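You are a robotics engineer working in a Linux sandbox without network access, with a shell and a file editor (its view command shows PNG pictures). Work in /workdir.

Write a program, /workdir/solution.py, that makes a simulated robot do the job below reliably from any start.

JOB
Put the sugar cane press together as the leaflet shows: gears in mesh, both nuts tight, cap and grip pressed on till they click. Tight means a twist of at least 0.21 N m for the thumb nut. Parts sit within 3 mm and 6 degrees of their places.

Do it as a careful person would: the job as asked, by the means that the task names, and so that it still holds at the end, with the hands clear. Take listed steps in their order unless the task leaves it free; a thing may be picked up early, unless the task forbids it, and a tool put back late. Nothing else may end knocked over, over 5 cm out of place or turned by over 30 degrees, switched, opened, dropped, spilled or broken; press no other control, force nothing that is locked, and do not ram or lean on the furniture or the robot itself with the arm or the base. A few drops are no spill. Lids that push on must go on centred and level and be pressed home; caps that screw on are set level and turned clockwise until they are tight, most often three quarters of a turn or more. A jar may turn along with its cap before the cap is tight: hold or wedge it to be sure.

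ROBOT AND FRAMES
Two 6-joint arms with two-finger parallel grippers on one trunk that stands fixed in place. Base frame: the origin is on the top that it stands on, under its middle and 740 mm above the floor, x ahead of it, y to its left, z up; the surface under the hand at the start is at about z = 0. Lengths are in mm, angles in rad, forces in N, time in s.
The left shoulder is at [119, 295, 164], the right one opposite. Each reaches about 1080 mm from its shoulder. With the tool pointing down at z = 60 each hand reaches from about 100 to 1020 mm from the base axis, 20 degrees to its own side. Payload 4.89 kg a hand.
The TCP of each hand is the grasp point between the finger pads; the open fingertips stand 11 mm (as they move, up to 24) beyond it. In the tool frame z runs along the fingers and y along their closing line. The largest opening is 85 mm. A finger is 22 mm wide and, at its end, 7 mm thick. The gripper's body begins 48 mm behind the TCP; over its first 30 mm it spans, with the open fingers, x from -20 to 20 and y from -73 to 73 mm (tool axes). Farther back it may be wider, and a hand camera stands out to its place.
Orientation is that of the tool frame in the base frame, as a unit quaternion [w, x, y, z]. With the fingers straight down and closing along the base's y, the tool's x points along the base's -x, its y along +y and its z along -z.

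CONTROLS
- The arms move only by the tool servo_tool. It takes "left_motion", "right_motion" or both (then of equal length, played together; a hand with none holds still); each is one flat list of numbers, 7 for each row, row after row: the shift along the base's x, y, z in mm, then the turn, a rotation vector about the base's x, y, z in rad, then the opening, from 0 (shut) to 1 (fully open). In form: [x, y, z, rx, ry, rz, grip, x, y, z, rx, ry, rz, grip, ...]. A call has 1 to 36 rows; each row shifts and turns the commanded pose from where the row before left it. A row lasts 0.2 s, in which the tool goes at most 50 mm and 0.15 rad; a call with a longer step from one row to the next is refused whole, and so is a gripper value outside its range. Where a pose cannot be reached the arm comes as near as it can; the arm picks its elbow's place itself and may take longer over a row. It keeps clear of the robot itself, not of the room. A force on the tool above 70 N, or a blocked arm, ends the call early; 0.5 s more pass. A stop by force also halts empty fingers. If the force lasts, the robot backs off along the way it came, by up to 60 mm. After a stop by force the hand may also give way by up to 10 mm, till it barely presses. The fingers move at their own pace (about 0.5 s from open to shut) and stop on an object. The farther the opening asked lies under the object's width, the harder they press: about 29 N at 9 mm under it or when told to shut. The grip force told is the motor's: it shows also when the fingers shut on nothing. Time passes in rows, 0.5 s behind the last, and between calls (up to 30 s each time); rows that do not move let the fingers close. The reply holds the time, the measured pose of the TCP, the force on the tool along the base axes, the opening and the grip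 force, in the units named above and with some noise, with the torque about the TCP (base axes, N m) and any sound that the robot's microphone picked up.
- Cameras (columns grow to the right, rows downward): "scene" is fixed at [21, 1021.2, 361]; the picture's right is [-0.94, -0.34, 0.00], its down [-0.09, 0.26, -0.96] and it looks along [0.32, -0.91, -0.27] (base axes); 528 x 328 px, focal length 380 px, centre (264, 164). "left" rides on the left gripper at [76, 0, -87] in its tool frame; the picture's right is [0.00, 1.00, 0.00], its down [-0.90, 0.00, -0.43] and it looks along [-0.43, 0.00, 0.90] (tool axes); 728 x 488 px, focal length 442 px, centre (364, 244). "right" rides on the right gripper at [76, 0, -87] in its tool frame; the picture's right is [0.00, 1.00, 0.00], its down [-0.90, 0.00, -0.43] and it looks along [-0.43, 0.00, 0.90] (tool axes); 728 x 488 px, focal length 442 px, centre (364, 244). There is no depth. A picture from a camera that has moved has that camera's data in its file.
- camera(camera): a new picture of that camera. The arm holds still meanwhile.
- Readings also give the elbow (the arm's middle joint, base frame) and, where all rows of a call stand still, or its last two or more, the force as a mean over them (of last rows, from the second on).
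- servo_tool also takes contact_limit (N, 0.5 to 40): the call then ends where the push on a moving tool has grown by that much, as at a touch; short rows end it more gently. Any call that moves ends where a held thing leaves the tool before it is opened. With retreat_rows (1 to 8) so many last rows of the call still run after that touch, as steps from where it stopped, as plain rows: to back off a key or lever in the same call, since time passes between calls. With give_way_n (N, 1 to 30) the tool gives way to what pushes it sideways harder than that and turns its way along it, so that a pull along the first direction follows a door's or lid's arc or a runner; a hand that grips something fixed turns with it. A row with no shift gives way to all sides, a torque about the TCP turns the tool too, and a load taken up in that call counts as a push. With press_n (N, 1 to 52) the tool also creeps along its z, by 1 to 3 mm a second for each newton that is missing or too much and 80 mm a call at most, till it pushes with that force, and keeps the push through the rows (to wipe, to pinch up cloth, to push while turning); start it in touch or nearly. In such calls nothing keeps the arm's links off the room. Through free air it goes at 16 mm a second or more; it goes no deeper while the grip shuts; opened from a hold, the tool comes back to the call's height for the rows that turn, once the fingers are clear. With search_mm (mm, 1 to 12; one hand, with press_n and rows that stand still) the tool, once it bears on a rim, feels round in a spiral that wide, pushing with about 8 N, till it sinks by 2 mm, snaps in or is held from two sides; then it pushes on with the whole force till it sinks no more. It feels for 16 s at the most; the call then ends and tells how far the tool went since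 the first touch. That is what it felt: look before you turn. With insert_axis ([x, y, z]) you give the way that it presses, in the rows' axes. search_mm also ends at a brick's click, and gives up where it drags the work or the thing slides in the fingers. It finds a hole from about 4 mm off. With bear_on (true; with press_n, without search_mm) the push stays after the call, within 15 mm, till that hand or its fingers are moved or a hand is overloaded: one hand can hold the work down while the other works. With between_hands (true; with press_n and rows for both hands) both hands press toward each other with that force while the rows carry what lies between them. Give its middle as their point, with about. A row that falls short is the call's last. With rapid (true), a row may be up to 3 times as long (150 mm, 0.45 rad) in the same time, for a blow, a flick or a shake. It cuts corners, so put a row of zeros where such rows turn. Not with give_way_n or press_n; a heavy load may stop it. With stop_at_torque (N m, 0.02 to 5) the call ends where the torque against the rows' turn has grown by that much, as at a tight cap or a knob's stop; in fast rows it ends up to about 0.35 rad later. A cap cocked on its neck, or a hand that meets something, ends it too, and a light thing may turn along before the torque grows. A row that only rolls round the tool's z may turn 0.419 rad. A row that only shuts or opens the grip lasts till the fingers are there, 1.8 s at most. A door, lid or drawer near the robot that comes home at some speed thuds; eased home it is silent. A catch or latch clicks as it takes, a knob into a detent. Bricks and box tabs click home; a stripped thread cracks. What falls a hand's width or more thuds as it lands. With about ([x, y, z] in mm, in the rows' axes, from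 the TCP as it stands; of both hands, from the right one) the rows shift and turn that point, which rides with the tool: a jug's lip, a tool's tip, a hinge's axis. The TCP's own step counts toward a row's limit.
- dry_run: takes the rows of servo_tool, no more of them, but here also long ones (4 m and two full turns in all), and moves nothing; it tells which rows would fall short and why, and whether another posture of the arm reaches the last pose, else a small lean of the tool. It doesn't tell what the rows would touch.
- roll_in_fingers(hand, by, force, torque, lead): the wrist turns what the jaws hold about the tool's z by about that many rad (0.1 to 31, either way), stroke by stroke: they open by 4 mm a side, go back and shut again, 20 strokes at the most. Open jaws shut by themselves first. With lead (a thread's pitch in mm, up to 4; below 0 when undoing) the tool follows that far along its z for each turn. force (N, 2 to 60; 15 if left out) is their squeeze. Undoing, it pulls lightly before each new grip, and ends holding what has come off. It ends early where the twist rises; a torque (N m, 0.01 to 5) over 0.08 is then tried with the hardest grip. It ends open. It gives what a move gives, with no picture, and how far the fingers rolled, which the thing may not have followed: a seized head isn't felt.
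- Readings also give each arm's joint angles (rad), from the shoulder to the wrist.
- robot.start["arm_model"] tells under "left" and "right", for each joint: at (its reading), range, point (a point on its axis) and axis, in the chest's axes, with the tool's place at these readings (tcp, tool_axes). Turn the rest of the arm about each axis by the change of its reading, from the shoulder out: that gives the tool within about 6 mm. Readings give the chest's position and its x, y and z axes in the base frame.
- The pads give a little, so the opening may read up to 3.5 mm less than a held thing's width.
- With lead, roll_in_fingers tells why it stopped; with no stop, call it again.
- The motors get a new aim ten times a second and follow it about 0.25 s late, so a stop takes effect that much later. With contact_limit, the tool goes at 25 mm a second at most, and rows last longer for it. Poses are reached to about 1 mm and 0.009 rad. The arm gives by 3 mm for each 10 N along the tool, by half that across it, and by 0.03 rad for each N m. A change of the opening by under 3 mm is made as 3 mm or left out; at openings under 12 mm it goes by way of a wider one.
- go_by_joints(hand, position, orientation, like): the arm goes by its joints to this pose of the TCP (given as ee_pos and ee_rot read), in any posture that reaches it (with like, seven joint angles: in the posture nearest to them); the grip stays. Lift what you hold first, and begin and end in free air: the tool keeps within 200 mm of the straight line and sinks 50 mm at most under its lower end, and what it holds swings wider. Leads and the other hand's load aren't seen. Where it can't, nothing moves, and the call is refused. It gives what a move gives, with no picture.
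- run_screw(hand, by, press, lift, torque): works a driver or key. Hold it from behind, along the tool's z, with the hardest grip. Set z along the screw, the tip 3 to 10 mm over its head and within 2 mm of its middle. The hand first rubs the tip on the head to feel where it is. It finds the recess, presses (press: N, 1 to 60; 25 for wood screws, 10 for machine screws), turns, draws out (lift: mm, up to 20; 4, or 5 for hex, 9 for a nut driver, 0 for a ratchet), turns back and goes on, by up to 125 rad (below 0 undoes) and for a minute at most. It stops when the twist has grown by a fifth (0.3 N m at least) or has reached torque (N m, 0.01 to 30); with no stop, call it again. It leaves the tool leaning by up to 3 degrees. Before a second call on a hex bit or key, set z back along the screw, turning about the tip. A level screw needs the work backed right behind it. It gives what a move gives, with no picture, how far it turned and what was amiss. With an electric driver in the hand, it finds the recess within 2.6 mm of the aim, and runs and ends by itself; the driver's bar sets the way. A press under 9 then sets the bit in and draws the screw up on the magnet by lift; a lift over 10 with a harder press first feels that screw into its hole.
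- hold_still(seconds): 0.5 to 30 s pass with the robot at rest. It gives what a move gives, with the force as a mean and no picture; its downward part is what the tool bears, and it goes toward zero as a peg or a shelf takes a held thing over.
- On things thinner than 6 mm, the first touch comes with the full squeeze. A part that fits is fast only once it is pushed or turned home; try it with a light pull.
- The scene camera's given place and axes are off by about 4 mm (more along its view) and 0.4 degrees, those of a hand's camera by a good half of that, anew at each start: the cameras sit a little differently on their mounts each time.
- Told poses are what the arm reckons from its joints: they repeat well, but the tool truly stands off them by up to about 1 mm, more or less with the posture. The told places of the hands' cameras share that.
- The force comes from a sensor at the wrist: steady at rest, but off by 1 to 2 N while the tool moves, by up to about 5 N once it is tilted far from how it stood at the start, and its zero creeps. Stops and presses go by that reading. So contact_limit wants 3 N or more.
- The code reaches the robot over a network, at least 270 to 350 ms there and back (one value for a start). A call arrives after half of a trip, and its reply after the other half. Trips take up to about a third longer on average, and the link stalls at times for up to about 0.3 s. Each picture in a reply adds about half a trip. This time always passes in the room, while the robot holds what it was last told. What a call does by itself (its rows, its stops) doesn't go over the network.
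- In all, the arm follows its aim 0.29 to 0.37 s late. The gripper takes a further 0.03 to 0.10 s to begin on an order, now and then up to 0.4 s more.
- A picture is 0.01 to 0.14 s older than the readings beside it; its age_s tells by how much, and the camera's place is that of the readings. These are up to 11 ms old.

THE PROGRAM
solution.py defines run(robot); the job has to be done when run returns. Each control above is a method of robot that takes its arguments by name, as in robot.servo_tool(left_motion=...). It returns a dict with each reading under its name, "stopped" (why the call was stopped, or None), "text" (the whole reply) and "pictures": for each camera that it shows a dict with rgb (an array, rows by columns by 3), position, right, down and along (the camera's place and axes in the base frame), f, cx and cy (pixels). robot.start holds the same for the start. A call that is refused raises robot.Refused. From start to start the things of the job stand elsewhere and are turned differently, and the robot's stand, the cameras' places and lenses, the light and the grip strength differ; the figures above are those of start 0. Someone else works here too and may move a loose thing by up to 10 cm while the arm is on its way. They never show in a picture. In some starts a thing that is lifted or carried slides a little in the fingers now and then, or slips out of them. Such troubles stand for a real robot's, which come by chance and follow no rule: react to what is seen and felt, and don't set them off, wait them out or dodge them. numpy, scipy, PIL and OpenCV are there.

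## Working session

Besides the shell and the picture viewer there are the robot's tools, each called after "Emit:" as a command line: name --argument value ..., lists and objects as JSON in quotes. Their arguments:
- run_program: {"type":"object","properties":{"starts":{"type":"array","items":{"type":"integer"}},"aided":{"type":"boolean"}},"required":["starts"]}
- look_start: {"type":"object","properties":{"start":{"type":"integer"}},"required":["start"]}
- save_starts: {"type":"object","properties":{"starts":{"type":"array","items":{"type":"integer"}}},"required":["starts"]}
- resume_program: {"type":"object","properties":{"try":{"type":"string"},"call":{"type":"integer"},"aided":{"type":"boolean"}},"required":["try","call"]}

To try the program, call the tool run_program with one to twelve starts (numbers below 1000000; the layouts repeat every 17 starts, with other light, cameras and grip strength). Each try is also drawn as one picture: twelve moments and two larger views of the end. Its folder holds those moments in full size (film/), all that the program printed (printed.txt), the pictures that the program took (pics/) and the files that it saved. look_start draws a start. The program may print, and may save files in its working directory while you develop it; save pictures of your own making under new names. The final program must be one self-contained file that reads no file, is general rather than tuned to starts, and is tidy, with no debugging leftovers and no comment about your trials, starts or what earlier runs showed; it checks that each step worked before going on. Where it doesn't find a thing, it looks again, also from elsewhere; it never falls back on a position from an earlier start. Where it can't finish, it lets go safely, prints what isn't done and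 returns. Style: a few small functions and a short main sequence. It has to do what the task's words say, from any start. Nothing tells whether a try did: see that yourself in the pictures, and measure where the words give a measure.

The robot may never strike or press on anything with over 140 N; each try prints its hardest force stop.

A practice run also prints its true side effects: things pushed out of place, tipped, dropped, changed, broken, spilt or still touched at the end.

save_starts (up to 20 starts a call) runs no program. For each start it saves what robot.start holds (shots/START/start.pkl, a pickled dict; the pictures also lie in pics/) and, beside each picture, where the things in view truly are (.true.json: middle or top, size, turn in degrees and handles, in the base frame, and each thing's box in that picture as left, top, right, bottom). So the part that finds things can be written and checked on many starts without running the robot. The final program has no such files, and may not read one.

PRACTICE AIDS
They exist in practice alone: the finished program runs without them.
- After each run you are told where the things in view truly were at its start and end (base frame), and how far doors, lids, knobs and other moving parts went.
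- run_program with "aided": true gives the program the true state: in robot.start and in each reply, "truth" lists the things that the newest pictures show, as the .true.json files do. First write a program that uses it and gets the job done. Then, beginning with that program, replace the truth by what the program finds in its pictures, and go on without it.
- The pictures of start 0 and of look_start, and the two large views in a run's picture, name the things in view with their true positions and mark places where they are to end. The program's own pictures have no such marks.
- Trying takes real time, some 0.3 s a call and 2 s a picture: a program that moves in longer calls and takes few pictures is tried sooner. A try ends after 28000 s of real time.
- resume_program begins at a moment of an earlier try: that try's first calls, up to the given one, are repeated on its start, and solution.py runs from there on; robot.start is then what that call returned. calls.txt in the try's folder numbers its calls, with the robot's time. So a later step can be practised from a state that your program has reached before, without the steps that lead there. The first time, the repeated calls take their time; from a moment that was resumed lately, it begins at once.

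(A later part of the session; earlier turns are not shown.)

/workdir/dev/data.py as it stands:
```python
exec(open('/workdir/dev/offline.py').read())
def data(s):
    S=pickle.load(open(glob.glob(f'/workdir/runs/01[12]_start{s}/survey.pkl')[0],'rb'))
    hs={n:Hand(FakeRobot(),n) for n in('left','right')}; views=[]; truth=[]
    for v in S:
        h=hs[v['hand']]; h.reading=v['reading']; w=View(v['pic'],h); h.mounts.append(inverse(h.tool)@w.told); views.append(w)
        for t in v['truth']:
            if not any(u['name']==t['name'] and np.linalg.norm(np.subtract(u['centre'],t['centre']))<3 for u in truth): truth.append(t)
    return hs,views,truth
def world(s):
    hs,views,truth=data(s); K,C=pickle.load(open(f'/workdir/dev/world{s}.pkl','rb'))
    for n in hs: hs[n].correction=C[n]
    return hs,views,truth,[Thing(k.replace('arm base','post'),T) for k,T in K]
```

```bash
cd /workdir; grep -n "washer has slipped" -B14 runs/027_start8/log.txt | cut -c1-330 | head -80; cat dev/spy.py | head -120
```

```text
300-   #463 t=892.0 servo_tool left {} pos=[482.9, 304.6, 47.2] F=[-0.9, -0.1, 0.2] M=[0.02, -0.14, 0.02] open=38.0 |  | ["left joints allow a turn about the tool's z of=[3.142, -2.793]"]
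301-  #464 examine washer mid [482.39 304.57   1.  ] yaw -30.0 tilt 0.0 moved [ 0.07 -0.31  0.  ] 0deg clear 0.59 true [483.0, 305.0, 1.0] yaw -107.0 tilt 0
302-   #465 t=894.4 servo_tool left {} pos=[482.3, 305.2, 46.5] F=[-0.4, 0.4, 0.6] M=[-0.04, -0.07, 0.0] open=38.0 |  | ["left joints allow a turn about the tool's z of=[3.142, -2.793]"]
303-   #466 t=896.0 servo_tool left {} pos=[482.3, 305.2, 46.5] F=[-0.3, 0.4, 0.7] M=[-0.05, -0.05, 0.01] open=30.8 |  | ['left_mean force=[-0.45, 0.32, 0.57]', 'right_mean force=[-0.47, 0.52, 0.2]', "left joints allow a turn about the tool's z of=[3.142, -2.793]"]
304-   #467 t=898.0 servo_tool left {'contact_limit': 8} pos=[482.2, 304.3, 28.6] F=[-0.2, -0.2, 1.0] M=[0.03, -0.04, 0.01] open=30.8 |  | ["left joints allow a turn about the tool's z of=[3.142, -2.793]"]
305-   #468 t=899.4 servo_tool left {'contact_limit': 8} pos=[482.0, 304.2, 29.9] F=[-0.2, 0.0, 1.0] M=[0.0, -0.04, 0.01] open=30.8 |  | ["left joints allow a turn about the tool's z of=[3.142, -2.793]"]
306-   #469 t=900.9 servo_tool left {'contact_limit': 8} pos=[482.4, 305.3, 29.0] F=[0.2, -0.4, 0.5] M=[0.08, 0.01, 0.01] open=30.8 |  | ["left joints allow a turn about the tool's z of=[3.142, -2.793]"]
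307-   #470 t=902.3 servo_tool left {'contact_limit': 8} pos=[483.3, 304.6, 28.7] F=[-0.6, 0.0, 0.4] M=[0.02, -0.1, 0.0] open=30.8 |  | ["left joints allow a turn about the tool's z of=[3.142, -2.793]"]
308-   #471 t=903.8 servo_tool left {'contact_limit': 8} pos=[482.0, 304.3, 28.8] F=[-0.2, -0.3, -0.2] M=[0.05, -0.03, 0.0] open=30.8 |  | ["left joints allow a turn about the tool's z of=[3.142, -2.793]"]
309-   #472 t=906.7 servo_tool left {'contact_limit': 3} pos=[482.3, 304.1, 23.2] F=[-0.3, -0.4, 0.9] M=[0.06, -0.06, 0.01] open=30.8 | touch | ["left joints allow a turn about the tool's z of=[3.142, -2.793]", "stopped in row 11 (left hand)=the force on the tool changed by as much as was asked; the commanded pose now lies on th
310-   #473 t=908.4 servo_tool left {} pos=[482.3, 304.0, 23.5] F=[-0.2, -0.8, 1.7] M=[0.0, -0.08, -0.01] open=26.8 |  | ['left_mean force=[-0.34, -0.8, 1.62]', 'right_mean force=[-0.5, 0.42, 0.12]', "left joints allow a turn about the tool's z of=[3.142, -2.793]"]
311-   #474 t=909.8 servo_tool left {} pos=[482.3, 304.1, 23.4] F=[-1.8, -0.3, 6.6] M=[0.04, -0.04, 0.04] open=26.8 |  | ["left joints allow a turn about the tool's z of=[3.142, -2.793]"]
312-   #475 t=911.5 servo_tool left {} pos=[482.6, 304.2, 25.1] F=[-2.2, -0.1, 10.5] M=[-0.06, -0.12, -0.02] open=21.6 |  | ['left_mean force=[-2.52, 0.04, 10.28]', 'right_mean force=[-0.49, 0.41, 0.16]', "left joints allow a turn about the tool's z of=[3.142, -2.793]"]
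313-   #476 t=913.1 servo_tool left {} pos=[481.8, 304.5, 61.0] F=[0.0, -0.5, -0.2] M=[0.08, -0.01, -0.02] open=24.0 |  | ["left joints allow a turn about the tool's z of=[3.142, -2.793]"]
314:Trying again: the washer has slipped out of the fingers
--
343-   #546 t=1032.4 servo_tool left {} pos=[500.0, 429.2, 409.5] F=[0.3, -0.1, 0.1] M=[0.02, 0.03, -0.02] open=38.4 |  | ['left_mean force=[0.25, -0.06, 0.23]', 'right_mean force=[-0.32, -0.26, 0.44]', "left joints allow a turn about the tool's z of=[2.618, -3.316]"]
344-   #549 t=1037.5 servo_tool left {} pos=[482.9, 303.7, 47.9] F=[0.2, -0.5, 0.6] M=[0.09, 0.03, 0.0] open=38.4 |  | ["left joints allow a turn about the tool's z of=[2.269, -3.665]"]
345-   #552 t=1042.7 servo_tool left {} pos=[482.9, 304.0, 46.7] F=[-0.5, -0.4, 0.5] M=[0.08, -0.07, 0.0] open=38.4 |  | ["left joints allow a turn about the tool's z of=[3.665, -2.269]"]
346-  #553 examine washer mid [483.41 303.33   1.  ] yaw 0.0 tilt 0.0 moved [ 0.46 -0.04  0.  ] 0deg clear 0.58 true [483.0, 303.0, 1.0] yaw -106.0 tilt 0
347-   #554 t=1045.0 servo_tool left {} pos=[484.0, 303.2, 46.7] F=[-0.5, 0.0, 0.8] M=[0.0, -0.07, -0.01] open=38.4 |  | ["left joints allow a turn about the tool's z of=[3.665, -2.269]"]
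348-   #555 t=1046.7 servo_tool left {} pos=[483.9, 303.2, 46.6] F=[-0.4, -0.1, 0.3] M=[0.01, -0.05, -0.02] open=31.6 |  | ['left_mean force=[-0.33, -0.03, 0.42]', 'right_mean force=[-0.4, -0.33, 0.47]', "left joints allow a turn about the tool's z of=[3.665, -2.269]"]
349-   #556 t=1048.6 servo_tool left {'contact_limit': 8} pos=[483.0, 303.2, 29.2] F=[0.3, -0.4, 0.1] M=[0.06, 0.04, -0.01] open=31.6 |  | ["left joints allow a turn about the tool's z of=[3.665, -2.269]"]
350-   #557 t=1050.1 servo_tool left {'contact_limit': 8} pos=[483.0, 303.3, 29.3] F=[0.4, -0.4, 0.0] M=[0.06, 0.05, -0.01] open=31.6 |  | ["left joints allow a turn about the tool's z of=[3.665, -2.269]"]
351-   #558 t=1051.6 servo_tool left {'contact_limit': 8} pos=[483.7, 303.2, 29.5] F=[-0.6, -0.4, 0.1] M=[0.07, -0.08, 0.0] open=31.6 |  | ["left joints allow a turn about the tool's z of=[3.665, -2.269]"]
352-   #559 t=1054.6 servo_tool left {'contact_limit': 3} pos=[484.1, 303.3, 23.0] F=[0.0, 0.2, 1.2] M=[-0.01, -0.02, -0.01] open=31.6 | touch | ["left joints allow a turn about the tool's z of=[3.665, -2.269]", "stopped in row 11 (left hand)=the force on the tool changed by as much as was asked; the commanded pose now lies on t
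353-   #560 t=1056.2 servo_tool left {} pos=[484.1, 303.4, 23.4] F=[-0.8, 0.1, 1.3] M=[0.04, -0.06, 0.0] open=26.8 |  | ['left_mean force=[-0.61, 0.1, 1.31]', 'right_mean force=[-0.32, -0.3, 0.45]', "left joints allow a turn about the tool's z of=[3.665, -2.269]"]
354-   #561 t=1057.7 servo_tool left {} pos=[484.1, 303.3, 23.4] F=[-1.7, -0.4, 5.8] M=[0.06, 0.0, 0.02] open=26.8 |  | ["left joints allow a turn about the tool's z of=[3.665, -2.269]"]
355-   #562 t=1059.3 servo_tool left {} pos=[484.8, 303.4, 24.9] F=[-1.3, -0.2, 9.8] M=[0.07, 0.05, -0.01] open=22.0 |  | ['left_mean force=[-1.49, -0.26, 8.87]', 'right_mean force=[-0.38, -0.26, 0.44]', "left joints allow a turn about the tool's z of=[3.665, -2.269]"]
356-   #563 t=1060.9 servo_tool left {} pos=[483.6, 303.7, 60.9] F=[0.1, -0.5, -0.6] M=[0.07, 0.01, -0.02] open=23.6 | stopped in row 3 (left hand): the held thing left the tool; the commanded pose is now the measured one | ["left joints allow a turn about the tool's z of=[3.665, -2.269]", 'stopped in row 3 (left hand)=the held 
357:Trying again: the washer has slipped out of the fingers
--
386-   #633 t=1178.0 servo_tool left {} pos=[499.5, 429.8, 409.9] F=[0.8, -0.8, -0.1] M=[0.13, 0.11, -0.01] open=37.6 |  | ['left_mean force=[0.98, -0.81, -0.17]', 'right_mean force=[-0.38, -0.55, 0.33]', "left joints allow a turn about the tool's z of=[2.618, -3.316]"]
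387-   #636 t=1183.1 servo_tool left {} pos=[481.7, 304.6, 47.5] F=[0.6, -0.8, 0.4] M=[0.12, 0.09, 0.0] open=37.6 |  | ["left joints allow a turn about the tool's z of=[3.316, -2.618]"]
388-   #639 t=1188.1 servo_tool left {} pos=[482.5, 303.9, 46.5] F=[0.4, -0.4, 0.4] M=[0.05, 0.05, -0.01] open=37.6 |  | ['left_mean force=[0.35, -0.18, 0.27]', 'right_mean force=[-0.39, -0.5, 0.34]', "left joints allow a turn about the tool's z of=[1.92, -4.014]"]
389-  #640 examine washer mid [482.39 303.49   1.  ] yaw 0.0 tilt 0.0 moved [ 0.22 -0.61  0.  ] 0deg clear 0.53 true [483.0, 304.0, 1.0] yaw -105.0 tilt 0
390-   #641 t=1190.3 servo_tool left {} pos=[482.5, 303.9, 46.5] F=[0.4, -0.3, 0.6] M=[0.06, 0.06, -0.01] open=37.6 |  | ["left joints allow a turn about the tool's z of=[1.92, -4.014]"]
391-   #642 t=1192.0 servo_tool left {} pos=[482.5, 303.9, 46.5] F=[0.3, -0.2, 0.2] M=[0.03, 0.03, 0.0] open=30.8 |  | ['left_mean force=[0.37, -0.26, 0.21]', 'right_mean force=[-0.36, -0.5, 0.36]', "left joints allow a turn about the tool's z of=[1.92, -4.014]"]
392-   #643 t=1194.0 servo_tool left {'contact_limit': 8} pos=[482.2, 303.2, 29.5] F=[0.6, -1.0, 0.7] M=[0.14, 0.07, 0.0] open=30.8 |  | ["left joints allow a turn about the tool's z of=[1.92, -4.014]"]
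393-   #644 t=1195.4 servo_tool left {'contact_limit': 8} pos=[482.7, 304.1, 28.1] F=[0.1, -0.1, 0.4] M=[0.02, 0.01, 0.01] open=30.8 |  | ["left joints allow a turn about the tool's z of=[1.92, -4.014]"]
394-   #645 t=1196.9 servo_tool left {'contact_limit': 8} pos=[482.2, 303.3, 29.3] F=[0.5, -0.3, -0.3] M=[0.05, 0.06, 0.01] open=30.8 |  | ["left joints allow a turn about the tool's z of=[1.92, -4.014]"]
395-   #646 t=1199.9 servo_tool left {'contact_limit': 3} pos=[482.4, 303.2, 23.2] F=[0.3, -0.7, 0.8] M=[0.1, 0.05, -0.01] open=30.8 | touch | ["left joints allow a turn about the tool's z of=[1.92, -4.014]", "stopped in row 11 (left hand)=the force on the tool changed by as much as was asked; the commanded pose now lies on the 
396-   #647 t=1201.4 servo_tool left {} pos=[482.4, 303.2, 23.5] F=[0.3, -1.0, 0.6] M=[0.1, 0.07, -0.01] open=26.8 |  | ['left_mean force=[0.13, -0.87, 0.82]', 'right_mean force=[-0.36, -0.59, 0.32]', "left joints allow a turn about the tool's z of=[1.92, -4.014]"]
397-   #648 t=1202.9 servo_tool left {} pos=[482.4, 303.2, 23.5] F=[-0.9, -0.7, 5.3] M=[0.09, 0.13, 0.03] open=26.8 |  | ["left joints allow a turn about the tool's z of=[1.92, -4.014]"]
398-   #649 t=1204.5 servo_tool left {} pos=[483.0, 302.8, 24.9] F=[-1.3, -1.1, 9.2] M=[0.11, 0.0, 0.0] open=22.0 |  | ['left_mean force=[-1.61, -1.25, 8.55]', 'right_mean force=[-0.36, -0.63, 0.35]', "left joints allow a turn about the tool's z of=[1.92, -4.014]"]
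399-   #650 t=1206.2 servo_tool left {} pos=[482.0, 303.5, 61.3] F=[0.7, -0.5, -0.6] M=[0.08, 0.09, -0.02] open=23.6 |  | ["left joints allow a turn about the tool's z of=[1.92, -4.014]"]
400:Trying again: the washer has slipped out of the fingers
--
427-   #716 t=1314.7 servo_tool right {} pos=[500.3, -430.3, 409.7] F=[-0.4, -1.0, 0.5] M=[0.16, -0.05, -0.04] open=85.2 |  | ['left_mean force=[0.68, -0.18, -0.09]', 'right_mean force=[-0.37, -1.14, 0.05]', "right joints allow a turn about the tool's z of=[3.316, -2.618]"]
428-  #719 plan left washer mid [482.82 304.44   1.  ] yaw 0.0 tilt 0.0 from [438.36  -0.27  23.12  -0.     0.    -2.05] room [ 0.31 22.31 52.48] to [379.89 168.24 152.12] [ 0.    0.   -0.07] room [15.02 25.     inf] 303cpu
429-   #720 t=1318.0 servo_tool left {} pos=[500.9, 429.6, 409.3] F=[0.7, -0.2, 0.1] M=[0.04, 0.09, -0.01] open=38.0 |  | ['left_mean force=[0.62, -0.29, 0.01]', 'right_mean force=[-0.33, -0.86, 0.42]', "left joints allow a turn about the tool's z of=[2.618, -3.316]"]
430-   #723 t=1323.1 servo_tool left {} pos=[482.8, 304.7, 47.9] F=[0.7, -0.2, 0.6] M=[0.04, 0.1, 0.01] open=38.0 |  | ["left joints allow a turn about the tool's z of=[3.491, -2.443]"]
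431-   #726 t=1329.1 servo_tool left {} pos=[482.8, 304.8, 46.6] F=[0.7, -0.5, 0.4] M=[0.08, 0.1, 0.0] open=38.0 |  | ["left joints allow a turn about the tool's z of=[5.061, -0.873]"]
432-  #727 examine washer mid [483.09 304.86   1.  ] yaw 0.0 tilt 0.0 moved [0.27 0.43 0.  ] 0deg clear 0.68 true [483.0, 304.0, 1.0] yaw -105.0 tilt 0
433-   #728 t=1331.4 servo_tool left {} pos=[482.8, 304.8, 46.6] F=[0.4, -0.6, 0.4] M=[0.09, 0.05, 0.0] open=38.0 |  | ["left joints allow a turn about the tool's z of=[5.061, -0.873]"]
434-   #729 t=1333.0 servo_tool left {} pos=[482.8, 304.8, 46.7] F=[0.5, -0.6, 0.5] M=[0.07, 0.07, -0.01] open=30.8 |  | ['left_mean force=[0.49, -0.63, 0.4]', 'right_mean force=[-0.5, -0.84, 0.35]', "left joints allow a turn about the tool's z of=[5.061, -0.873]"]
435-   #730 t=1335.0 servo_tool left {'contact_limit': 8} pos=[483.0, 305.0, 29.3] F=[0.2, -0.7, 0.6] M=[0.09, 0.03, 0.0] open=30.8 |  | ["left joints allow a turn about the tool's z of=[5.061, -0.873]"]
436-   #731 t=1338.0 servo_tool left {'contact_limit': 3} pos=[483.3, 304.9, 23.1] F=[0.3, -0.4, 0.7] M=[0.07, 0.04, 0.0] open=30.8 | touch | ["left joints allow a turn about the tool's z of=[5.061, -0.873]", "stopped in row 11 (left hand)=the force on the tool changed by as much as was asked; the commanded pose now lies on the 
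437-   #732 t=1339.5 servo_tool left {} pos=[483.4, 304.9, 23.4] F=[0.2, -0.3, 1.4] M=[0.08, -0.04, 0.0] open=26.8 |  | ['left_mean force=[0.37, -0.49, 1.2]', 'right_mean force=[-0.59, -0.82, 0.35]', "left joints allow a turn about the tool's z of=[5.061, -0.873]"]
438-   #733 t=1341.0 servo_tool left {} pos=[483.5, 304.9, 23.4] F=[-0.9, -0.7, 6.0] M=[0.16, 0.06, -0.01] open=26.8 |  | ["left joints allow a turn about the tool's z of=[5.061, -0.873]"]
439-   #734 t=1343.3 servo_tool left {} pos=[483.6, 304.7, 24.9] F=[0.1, -2.3, 11.5] M=[0.0, 0.22, 0.01] open=23.2 |  | ['left_mean force=[-0.13, -1.86, 10.84]', 'right_mean force=[-0.65, -0.83, 0.32]', "left joints allow a turn about the tool's z of=[5.061, -0.873]"]
440-   #735 t=1345.0 servo_tool left {} pos=[483.0, 305.0, 60.9] F=[0.2, -0.2, -0.6] M=[0.03, 0.04, -0.03] open=22.8 |  | ["left joints allow a turn about the tool's z of=[5.061, -0.873]"]
441:Trying again: the washer has slipped out of the fingers
--
468-   #801 t=1449.5 servo_tool right {} pos=[500.3, -429.8, 409.5] F=[-0.6, -1.2, 0.0] M=[0.17, -0.06, -0.04] open=85.2 |  | ['left_mean force=[0.49, -0.71, 0.36]', 'right_mean force=[-0.75, -2.06, -0.33]', "right joints allow a turn about the tool's z of=[3.316, -2.618]"]
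469-  #804 plan left washer mid [480.71 303.97   1.  ] yaw 0.0 tilt 0.0 from [436.44  -0.27  23.12  -0.    -0.     2.4 ] room [ 0.31 14.49 51.13] to [379.89 168.24 152.12] [ 0.    0.   -0.07] room [15.02 25.     inf] 323cpu
470-   #805 t=1452.5 servo_tool left {} pos=[500.2, 430.2, 409.6] F=[0.7, -0.9, 0.6] M=[0.14, 0.08, -0.01] open=37.6 |  | ['left_mean force=[0.61, -0.85, 0.44]', 'right_mean force=[-0.53, -1.35, 0.11]', "left joints allow a turn about the tool's z of=[2.618, -3.316]"]
471-   #808 t=1457.8 servo_tool left {} pos=[480.7, 304.2, 47.6] F=[0.3, -0.8, 0.7] M=[0.12, 0.04, -0.01] open=37.6 |  | ["left joints allow a turn about the tool's z of=[2.094, -3.84]"]
472-   #811 t=1463.8 servo_tool left {} pos=[480.5, 304.2, 47.3] F=[-0.2, -0.5, 0.6] M=[0.08, -0.03, -0.01] open=37.6 |  | ["left joints allow a turn about the tool's z of=[0.524, -5.411]"]
473-  #812 examine washer mid [480.46 303.71   1.  ] yaw 0.0 tilt 0.0 moved [-0.24 -0.26  0.  ] 0deg clear 0.71 true [481.0, 304.0, 1.0] yaw -105.0 tilt 0
474-   #813 t=1466.1 servo_tool left {} pos=[480.5, 304.1, 46.4] F=[-0.1, -0.6, 0.9] M=[0.08, -0.02, -0.01] open=37.6 |  | ["left joints allow a turn about the tool's z of=[0.524, -5.411]"]
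475-   #814 t=1467.8 servo_tool left {} pos=[480.6, 304.1, 46.3] F=[0.3, -0.4, 0.7] M=[0.06, 0.03, -0.01] open=30.4 |  | ['left_mean force=[0.13, -0.39, 0.64]', 'right_mean force=[-0.66, -1.33, 0.01]', "left joints allow a turn about the tool's z of=[0.524, -5.411]"]
476-   #815 t=1469.7 servo_tool left {'contact_limit': 8} pos=[480.5, 303.5, 29.4] F=[-0.2, -0.6, 0.3] M=[0.09, -0.03, 0.01] open=30.4 |  | ["left joints allow a turn about the tool's z of=[0.524, -5.411]"]
477-   #816 t=1472.8 servo_tool left {'contact_limit': 3} pos=[480.3, 303.1, 23.2] F=[0.3, -0.8, 1.6] M=[0.15, 0.03, -0.02] open=30.8 | touch | ["left joints allow a turn about the tool's z of=[0.524, -5.411]", "stopped in row 11 (left hand)=the force on the tool changed by as much as was asked; the commanded pose now lies on th
478-   #817 t=1474.3 servo_tool left {} pos=[480.2, 303.1, 23.5] F=[-0.7, -1.0, 2.1] M=[0.18, -0.05, -0.02] open=26.8 |  | ['left_mean force=[-0.56, -0.87, 1.87]', 'right_mean force=[-0.63, -1.33, 0.07]', "left joints allow a turn about the tool's z of=[0.524, -5.411]"]
479-   #818 t=1475.7 servo_tool left {} pos=[480.3, 303.1, 23.5] F=[-1.7, -1.4, 6.4] M=[0.21, -0.01, -0.01] open=26.8 |  | ["left joints allow a turn about the tool's z of=[0.524, -5.411]"]
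480-   #819 t=1477.4 servo_tool left {} pos=[480.5, 303.3, 23.8] F=[0.5, -1.7, 6.7] M=[0.13, 0.08, -0.01] open=22.8 |  | ['left_mean force=[-0.28, -1.32, 7.2]', 'right_mean force=[-0.66, -1.37, 0.05]', "left joints allow a turn about the tool's z of=[0.524, -5.411]"]
481-   #820 t=1479.0 servo_tool left {} pos=[480.5, 303.5, 61.0] F=[0.1, -0.4, -0.3] M=[0.07, 0.0, -0.03] open=22.8 |  | ["left joints allow a turn about the tool's z of=[0.524, -5.411]"]
482:Trying again: the washer has slipped out of the fingers
import sys, pickle, time, traceback
from PIL import Image
np.set_printoptions(precision=2,suppress=True,linewidth=200)
class Spy:
    """logs calls, keeps pictures and the newest truth"""
    def __init__(s,robot):
        s.r=robot; s.start=robot.start; s.Refused=robot.Refused; s.n=0; s.pics=[]; s.truth=robot.start.get('truth'); s.keep=False; s.last=robot.start
    def __getattr__(s,name):
        f=getattr(s.r,name)
        def call(**k):
            r=f(**k); s.n+=1
            if name=='camera':
                s.truth=r.get('truth')
                if s.keep: s.pics.append(dict(hand=k['camera'],n=s.n,pic={a:b for a,b in r['pictures'][k['camera']].items() if a!='rgb'},truth=s.truth,reading={a:b for a,b in s.last.items() if a not in('pictures','truth')}))
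            elif name=='dry_run':
                if 'every row is in reach' not in r['text']: print(f'   #{s.n} dry_run:',r['text'][:200])
            else:
                s.last=r
                h=k.get('hand') or ('left' if 'left_motion' in k else 'right')
                opts={a:b for a,b in k.items() if not a.endswith('_motion')}
                extra=[l for l in r['text'].splitlines() if l.split(':')[0] not in r and l.strip()]
                extra+=[f'{a}={r[a]}' for a in r if a not in KEYS]
                if VERBOSE or r['stopped'] or set(opts)-{'contact_limit'} or extra:
                    print(f"   #{s.n} t={r['time_s']} {name} {h} {opts} pos={r[h+'_ee_pos']} F={r[h+'_ft_force']} M={r[h+'_moment']} open={r[h+'_opening']} | {brief(r['stopped'])} | {extra}")
            return r
        return call
KEYS=['stopped', 'text', 'time_s', 'truth','chest position', 'chest axes', 'pictures', 'arm_model']+[h+k for h in('left_','right_') for k in('ee_pos','ee_rot','ft_force','moment','opening','grip_force','joint angles','elbow')]
VERBOSE=False; STOPLEN=300
def start_log(): sys.stdout=open('log.txt','w',buffering=1)
import base64, zlib, os
SHOTS=[]
def shot(views,things,others=(),label=''):
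    for v in views[-1:]:
        try: SHOTS.append(draw(v,things,300,others,pad=18,label=f'{ROBOT.n} '+label))
        except Exception as e: print('shot failed',e)
def flush_shots():
    for k in range(0,len(SHOTS),24):
        o=np.zeros((4*300,6*300,3),np.uint8)
        for j,i in enumerate(SHOTS[k:k+24]): o[j//6*300:j//6*300+i.shape[0],j%6*300:j%6*300+i.shape[1]]=i[:300,:300]
        Image.fromarray(o[:300*(-(-len(SHOTS[k:k+24])//6))]).save(f'shots{k//24}.png')
NAME={'juice pan':'pan','top plate':'plate','spacer tube':'spacer','bronze bushing':'bushing','gear wheel':'gear','thumb nut':'nut','press crank':'crank','crank grip':'grip','shaft cap':'cap','roller holder':'holder','parts board':'rack'}
def true_of(t):
    c=[u for u in (ROBOT.truth or []) if NAME.get(u['name'],u['name'])==t.kind]
    if not c: return ''
    u=min(c,key=lambda u:np.linalg.norm(t.middle-u['centre'])); return f"true {u['centre']} yaw {u['yaw']} tilt {u.get('tilt')}"
def describe(t): return f"{t.kind} mid {t.middle} yaw {np.degrees(yaw_of(t.pose)):.1f} tilt {np.degrees(np.arccos(min(1,t.pose[2,2]))):.1f}"
def hook(name,after):
    f=globals()[name]
    def g(*a,**k):
        r=f(*a,**k); after(r,*a,**k); return r
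    globals()[name]=g
def caller(): return sys._getframe(3).f_code.co_name
def on_locate(r,thing,views,others=(),*a,**k):
    if caller() not in ('see_mate','install'): return
    print(f'  #{ROBOT.n} locate[{caller()}] {describe(r[0])} moved {r[0].middle-thing.middle} clear {r[1]:.2f}',true_of(r[0])); shot(views,[r[0]],[o for o in neighbours(thing,others)],f'{caller()} {r[1]:.2f}')
def on_examine(r,thing,views,others):
    print(f'  #{ROBOT.n} examine {describe(r[0])} moved {r[0].middle-thing.middle} {np.degrees(tilt_between(r[0].pose,thing.pose)):.0f}deg clear {r[1]:.2f}',true_of(r[0])); shot(views,[r[0]],[o for o in neighbours(thing,others)],f'examine {r[1]:.2f}')
def on_plan(r,bench,parts,*a,**k):
    if r is None: print('  plan: none',[describe(p) for p in parts],f'{time.process_time():.0f}cpu'); return
    A,B=r.part.pose@r.grasp,r.goal@r.grasp; sp=Space(r.hand,[t for t in bench.things if t is not r.part])
    print(f'  #{ROBOT.n} plan {r.hand.name} {describe(r.part)} from {r.hand.posture(A)} room {sp.room(A,r.opening)} to {B[:3,3]} {r.hand.posture(B)[3:]} room {sp.room(at(z=10)@B,r.opening)} {time.process_time():.0f}cpu')
_ts=Bench.take_stock
def take_stock(b,v,wanted='',*a):
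    old=list(b.loose); t0=time.process_time(); _ts(b,v,wanted,*a); print(f'  #{ROBOT.n} take_stock {wanted} {len(v)} views {time.process_time()-t0:.0f}s')
    tr=[]
    for p in ROBOT.pics[-len(v):]: tr+=p['truth'] or []
    keep=ROBOT.truth; ROBOT.truth=tr
    for t in b.loose:
        if not any(o.kind==t.kind and gap(o.pose,t.pose)<4 for o in old):
            print('   stock' if not old else '   new',describe(t),true_of(t))
            if old: near=best_views(v,t.middle); shot(near[:1],[t],neighbours(t,b.things),f'new {t.kind} {clearness(t,near,neighbours(t,b.things)):.2f}')
    for o in old:
        if not any(o.kind==t.kind and gap(o.pose,t.pose)<4 for t in b.loose): print('   gone',describe(o))
    if wanted: print('   truth',{(u['name'],tuple(u['centre']),u['yaw'],u.get('tilt')) for u in tr[-200:] if family(NAME.get(u['name'],u['name']))==wanted and 'centre' in u})
    ROBOT.truth=keep
    pickle.dump(dict(n=ROBOT.n,ns=[getattr(x,'n',None) for x in v],wanted=wanted,**{g:[(t.kind,t.pose) for t in l] for g,l in(('fixed',b.fixed),('built',b.built),('old',old),('loose',b.loose))},hands=[(h.correction,h.mount,h.base,h.grip) for h in b.hands]),open(f'stock{ROBOT.n}.pkl','wb'))
Bench.take_stock=take_stock
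_look=Hand.look
def look(h): v=_look(h); v.n=ROBOT.n; return v
Hand.look=look
_cl=check_load
def check_load(b,h):
    o=h.load; _cl(b,h); d=apply(np.eye(4),h.load.middle-o.middle); t=np.degrees(tilt_between(h.load.pose,o.pose))
    if np.abs(d).max()>.8 or t>1: print(f'  #{ROBOT.n} load moved {d} {t:.1f}deg')
def on_enter(r,b,h,step,goal): print(f'  #{ROBOT.n} entered turn {r} above seat {h.held.pose[:3,3]-goal[:3,3]}')
def on_fit(r,*a):
    return
    h,goal=(a[0],a[2]) if isinstance(a[0],Hand) else (a[1],a[3]); print(f'  #{ROBOT.n} home {h.held.pose[:3,3]-goal[:3,3]} heard {h.heard}')
_lg=let_go
def let_go(h): print(f'  #{ROBOT.n} let go {describe(h.held)}'); _lg(h)
hook('locate',on_locate); hook('examine',on_examine); hook('plan',on_plan); hook('enter',on_enter)
def save_state(bench,k):
    st=dict(k=k,n=ROBOT.n,**{g:[(t.kind,t.pose) for t in getattr(bench,g)] for g in('fixed','built','loose')},hands=[(h.correction,h.mount,h.base,h.grip) for h in bench.hands])
    pickle.dump(ROBOT.pics,open('pics.pkl','wb')); pickle.dump(st,open(f'state{k}.pkl','wb')); print(f'== state {k} at call {ROBOT.n} t={ROBOT.last["time_s"]}')
def load_state(bench,st):
    for g in('fixed','built','loose'): setattr(bench,g,[Thing(*t) for t in st[g]])
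    for h,(c,m,b,g) in zip(bench.hands,st['hands']): h.correction,h.mounts,h.base,h.grip=c,[m]*10,b,g
    ROBOT.n=st['n']

def brief(t):
    if not t: return ''
    if 'changed by as much as was asked' in t: return 'touch'
    return t[:400]
```

```bash
cd /workdir; ls runs | tr '\n' ' '; for f in dev/f1.py dev/f2.py dev/f3.py dev/f4.py; do echo "#### $f"; cat $f | head -60; done
```

```text
002_start1 003_start0 004_start0 005_start0 006_start0 007_start0 008_start0 009_start0 009_start1 009_start2 010_start0 011_start0 011_start1 011_start2 011_start3 011_start4 011_start5 012_start10 012_start11 012_start12 012_start13 012_start14 012_start15 012_start16 012_start6 012_start7 012_start8 012_start9 013_start1 014_start1 015_start1 016_start1 017_start1 018_start1 019_start0 019_start1 019_start2 019_start3 019_start4 019_start5 019_start6 019_start7 020_start10 020_start13 020_start8 020_start9 021_start10 022_start10 023_start6 024_start10 024_start11 024_start12 024_start13 024_start14 024_start15 024_start8 024_start9 026_start10 026_start12 026_start15 026_start16 026_start17 026_start20 026_start21 026_start8 027_start11 027_start14 027_start18 027_start19 027_start22 027_start23 027_start8 027_start9 #### dev/f1.py
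exec(open('/workdir/dev/data.py').read())
ims=[]
for s in (1,4,7):
    hs,views,truth,things=world(s)
    for v in (views[12],views[16]):
        t=Thing('finger',v.tool); SHAPES['finger']=finger_shape(v.opening)
        eye=apply(inverse(v.tool),v.camera[:3,3]); p,_=SHAPES['finger'].edges_from(eye); uv=v.project(apply(v.tool,p))
        for x0 in (130,480):
            y0=300;k=3
            im=cv2.resize(np.uint8(np.clip(v.image[y0:y0+130,x0:x0+120]*1.5,0,255)),None,fx=k,fy=k,interpolation=cv2.INTER_CUBIC)
            for u in uv: cv2.circle(im,tuple(np.round(((u-(x0,y0)+.5)*k-.5)*16).astype(int)),11,(0,255,0),-1,cv2.LINE_AA,4)
            ims.append(im)
        print(s,v.hand.name,v.opening,v.focal)
Image.fromarray(np.vstack([np.hstack(ims[i:i+4]) for i in (0,4,8)])).save('/workdir/pics/m.png')
#### dev/f2.py
exec(open('/workdir/dev/data.py').read())
K=20; xs=np.arange(-16,16,1/K); zs=np.arange(16,-32,-1/K); XX,ZZ=np.meshgrid(xs,zs)
acc={1:[],-1:[]}; pts=[]
for s in [0,1,2,3,4,5,6,7,8,9,10,11,13,14,15]:
    hs,views,truth,things=world(s)
    for h in hs.values():
        vs=[v for v in views if v.hand is h]; med=np.median([v.image for v in vs],axis=0).astype(np.float32); v=vs[-1]
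        for side in (1,-1):
            P=np.stack([XX,np.full_like(XX,side*42.5),ZZ],-1); uv=np.float32(v.project(apply(v.tool,P.reshape(-1,3))).reshape(*XX.shape,2))
            im=cv2.remap(med,uv[...,0],uv[...,1],cv2.INTER_CUBIC); acc[side].append(im)
            g=np.log(im.mean(2)+20); row=[]
            for x in (-9.5,-8,-6,-3,0,3,6,8,9.5):
                c=g[20:240,int((x+16)*K)]; d=-np.diff(cv2.GaussianBlur(c,(0,0),4).ravel()); row.append(zs[20+d.argmax()])
            for z in (5,0,-5,-10):
                c=g[int((16-z)*K),40:180]; d=-np.diff(cv2.GaussianBlur(c,(0,0),4).ravel()); row.append(xs[40+d.argmax()])
            pts.append(row)
pts=np.array(pts); print(np.median(pts,0),pts.std(0),sep='\n'); print(pts[::2].mean(0)-pts[1::2].mean(0))
out=np.hstack([np.uint8(np.clip(np.mean(acc[s],0)*2,0,255)) for s in (1,-1)]).copy()
for k in range(2):
    for x in range(-15,16,5): cv2.line(out,(k*len(xs)+(x+16)*K,0),(k*len(xs)+(x+16)*K,len(zs)),(0,160,0),1)
for z in range(-30,16,5): cv2.line(out,(0,(16-z)*K),(2*len(xs),(16-z)*K),(0,160,0),1); cv2.putText(out,str(z),(2,(16-z)*K-3),0,.5,(255,255,0))
Image.fromarray(out).save('/workdir/pics/m.png'); print(tip_reach(85))
#### dev/f3.py
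exec(open('/workdir/dev/data.py').read())
rows=[];ims=[]
for s in [0,1,2,3,4,5,6,7,8,9,10,11,13,14,15]:
    hs,views,truth,things=world(s); base=[t for t in things if t.kind=='base'][0]
    for h in hs.values():
        vs=[v for v in views if v.hand is h]; close=vs[-4:]; far=best_views(vs[:-4],base.middle,2)
        h.correction=np.eye(4); C1=h.correction=camera_offset(vs[:-4])
        B1,C2=align(base,close+far,base.pose,(3,3,1,0,0,.02,0,0,0,.01,.01,.002),reaches=(6,4,3,2,1.5)); h.correction=C1@C2
        B2,C3=align(base,close+far,B1,(3,3,0,0,0,.02,0,0,0,.01,.01,.002),reaches=(6,4,3,2,1.5))
        per=[locate(Thing('base',B1),[v],turn=0.001)[0].pose[:2,3]-B1[:2,3] for v in close]
        rows.append(np.r_[np.degrees(turn_between(np.eye(4),C2)),B1[2,3]])
        print(s,h.name[0],'turn',rows[-1][:3],'base',B1[:3,3],B2[:2,3],round(evidence(Thing('base',B1),close).mean(),2),np.round(per,1).tolist())
rows=np.array(rows); print(rows.mean(0),rows.std(0),sep='\n')
#### dev/f4.py
exec(open('/workdir/dev/data.py').read())
from scipy.optimize import minimize
PADS=pose(turn=np.array([Z,X,Y]).T)
def outline(half,tip,r,back):
    c=[polar(r,np.linspace(a,a+PI/2,5))+(tip-r,y) for a,y in ((-PI/2,r-half),(0,half-r))]
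    return np.vstack([(back,-half),*c,(back,half)])
def model(p):
    h1,t1,r1,y1,h2,t2,r2,y2,b1,b2=p
    return Shape("black",0,*[Prism(outline(*o),*sorted(side*np.array(span))) for o,span in (((h1,t1,r1,b1),(42.5,y1)),((h2,t2,r2,b2),(y1,y2))) for side in(-1,1)])
p0=np.array([10.7,10.6,4,43.8,11.2,10.2,4.2,49.5,-26.5,-27.5]); SHAPES['pads']=model(p0)
V=[]
for s in [0,1,2,3,4,5,6,7,8,9,10,11,13,14,15]:
    hs,views,truth,things=world(s)
    for h in hs.values():
        vs=[v for v in views if v.hand is h]; h.correction=np.eye(4); v=vs[-1]; v.image=np.median([w.image for w in vs],axis=0).astype(np.float32)
        frame=v.camera@pose(FINGERTIPS); T0=v.tool@PADS
        c=[Thing('pads',sweep(Thing('pads',pose(d*frame[:3,2])@T0),[v],frame,7,0)) for d in range(-8,9,2)]
        t=max(c,key=lambda t:evidence(t,[v]).mean()); t.pose=align(t,[v],frame,(3,3,3,0,0,.01))[0]
        print(s,h.name,(inverse(frame)@t.pose@inverse(T0)@frame)[:3,3],round(evidence(t,[v]).mean(),2)); V.append((v,t,frame))
v,t,frame=V[0]
# residual per edge point, averaged
def resid():
    R=[]
    for v,t,frame in V:
        t.pose=align(t,[v],frame,(3,3,3,0,0,.01),reaches=(2,1.5))[0]
        p,n=v.edges_of(t); uv=v.project(apply(t.pose,p)); f,w=v.nearest_edges(uv,n,2); R+= [(*q,*((a-b)),ww) for q,a,b,ww in zip(p,f,uv,w)]
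    R=np.array(R); R=R[R[:,2]>0]; key=np.round(R[:,:3],1); U,inv=np.unique(key,axis=0,return_inverse=True)
    for k,u in enumerate(U):
        r=R[inv.ravel()==k]
        if len(r)>20 and k%3==0: print(u,r[:,3:5].mean(0),r[:,5].mean().round(2))
resid()
```

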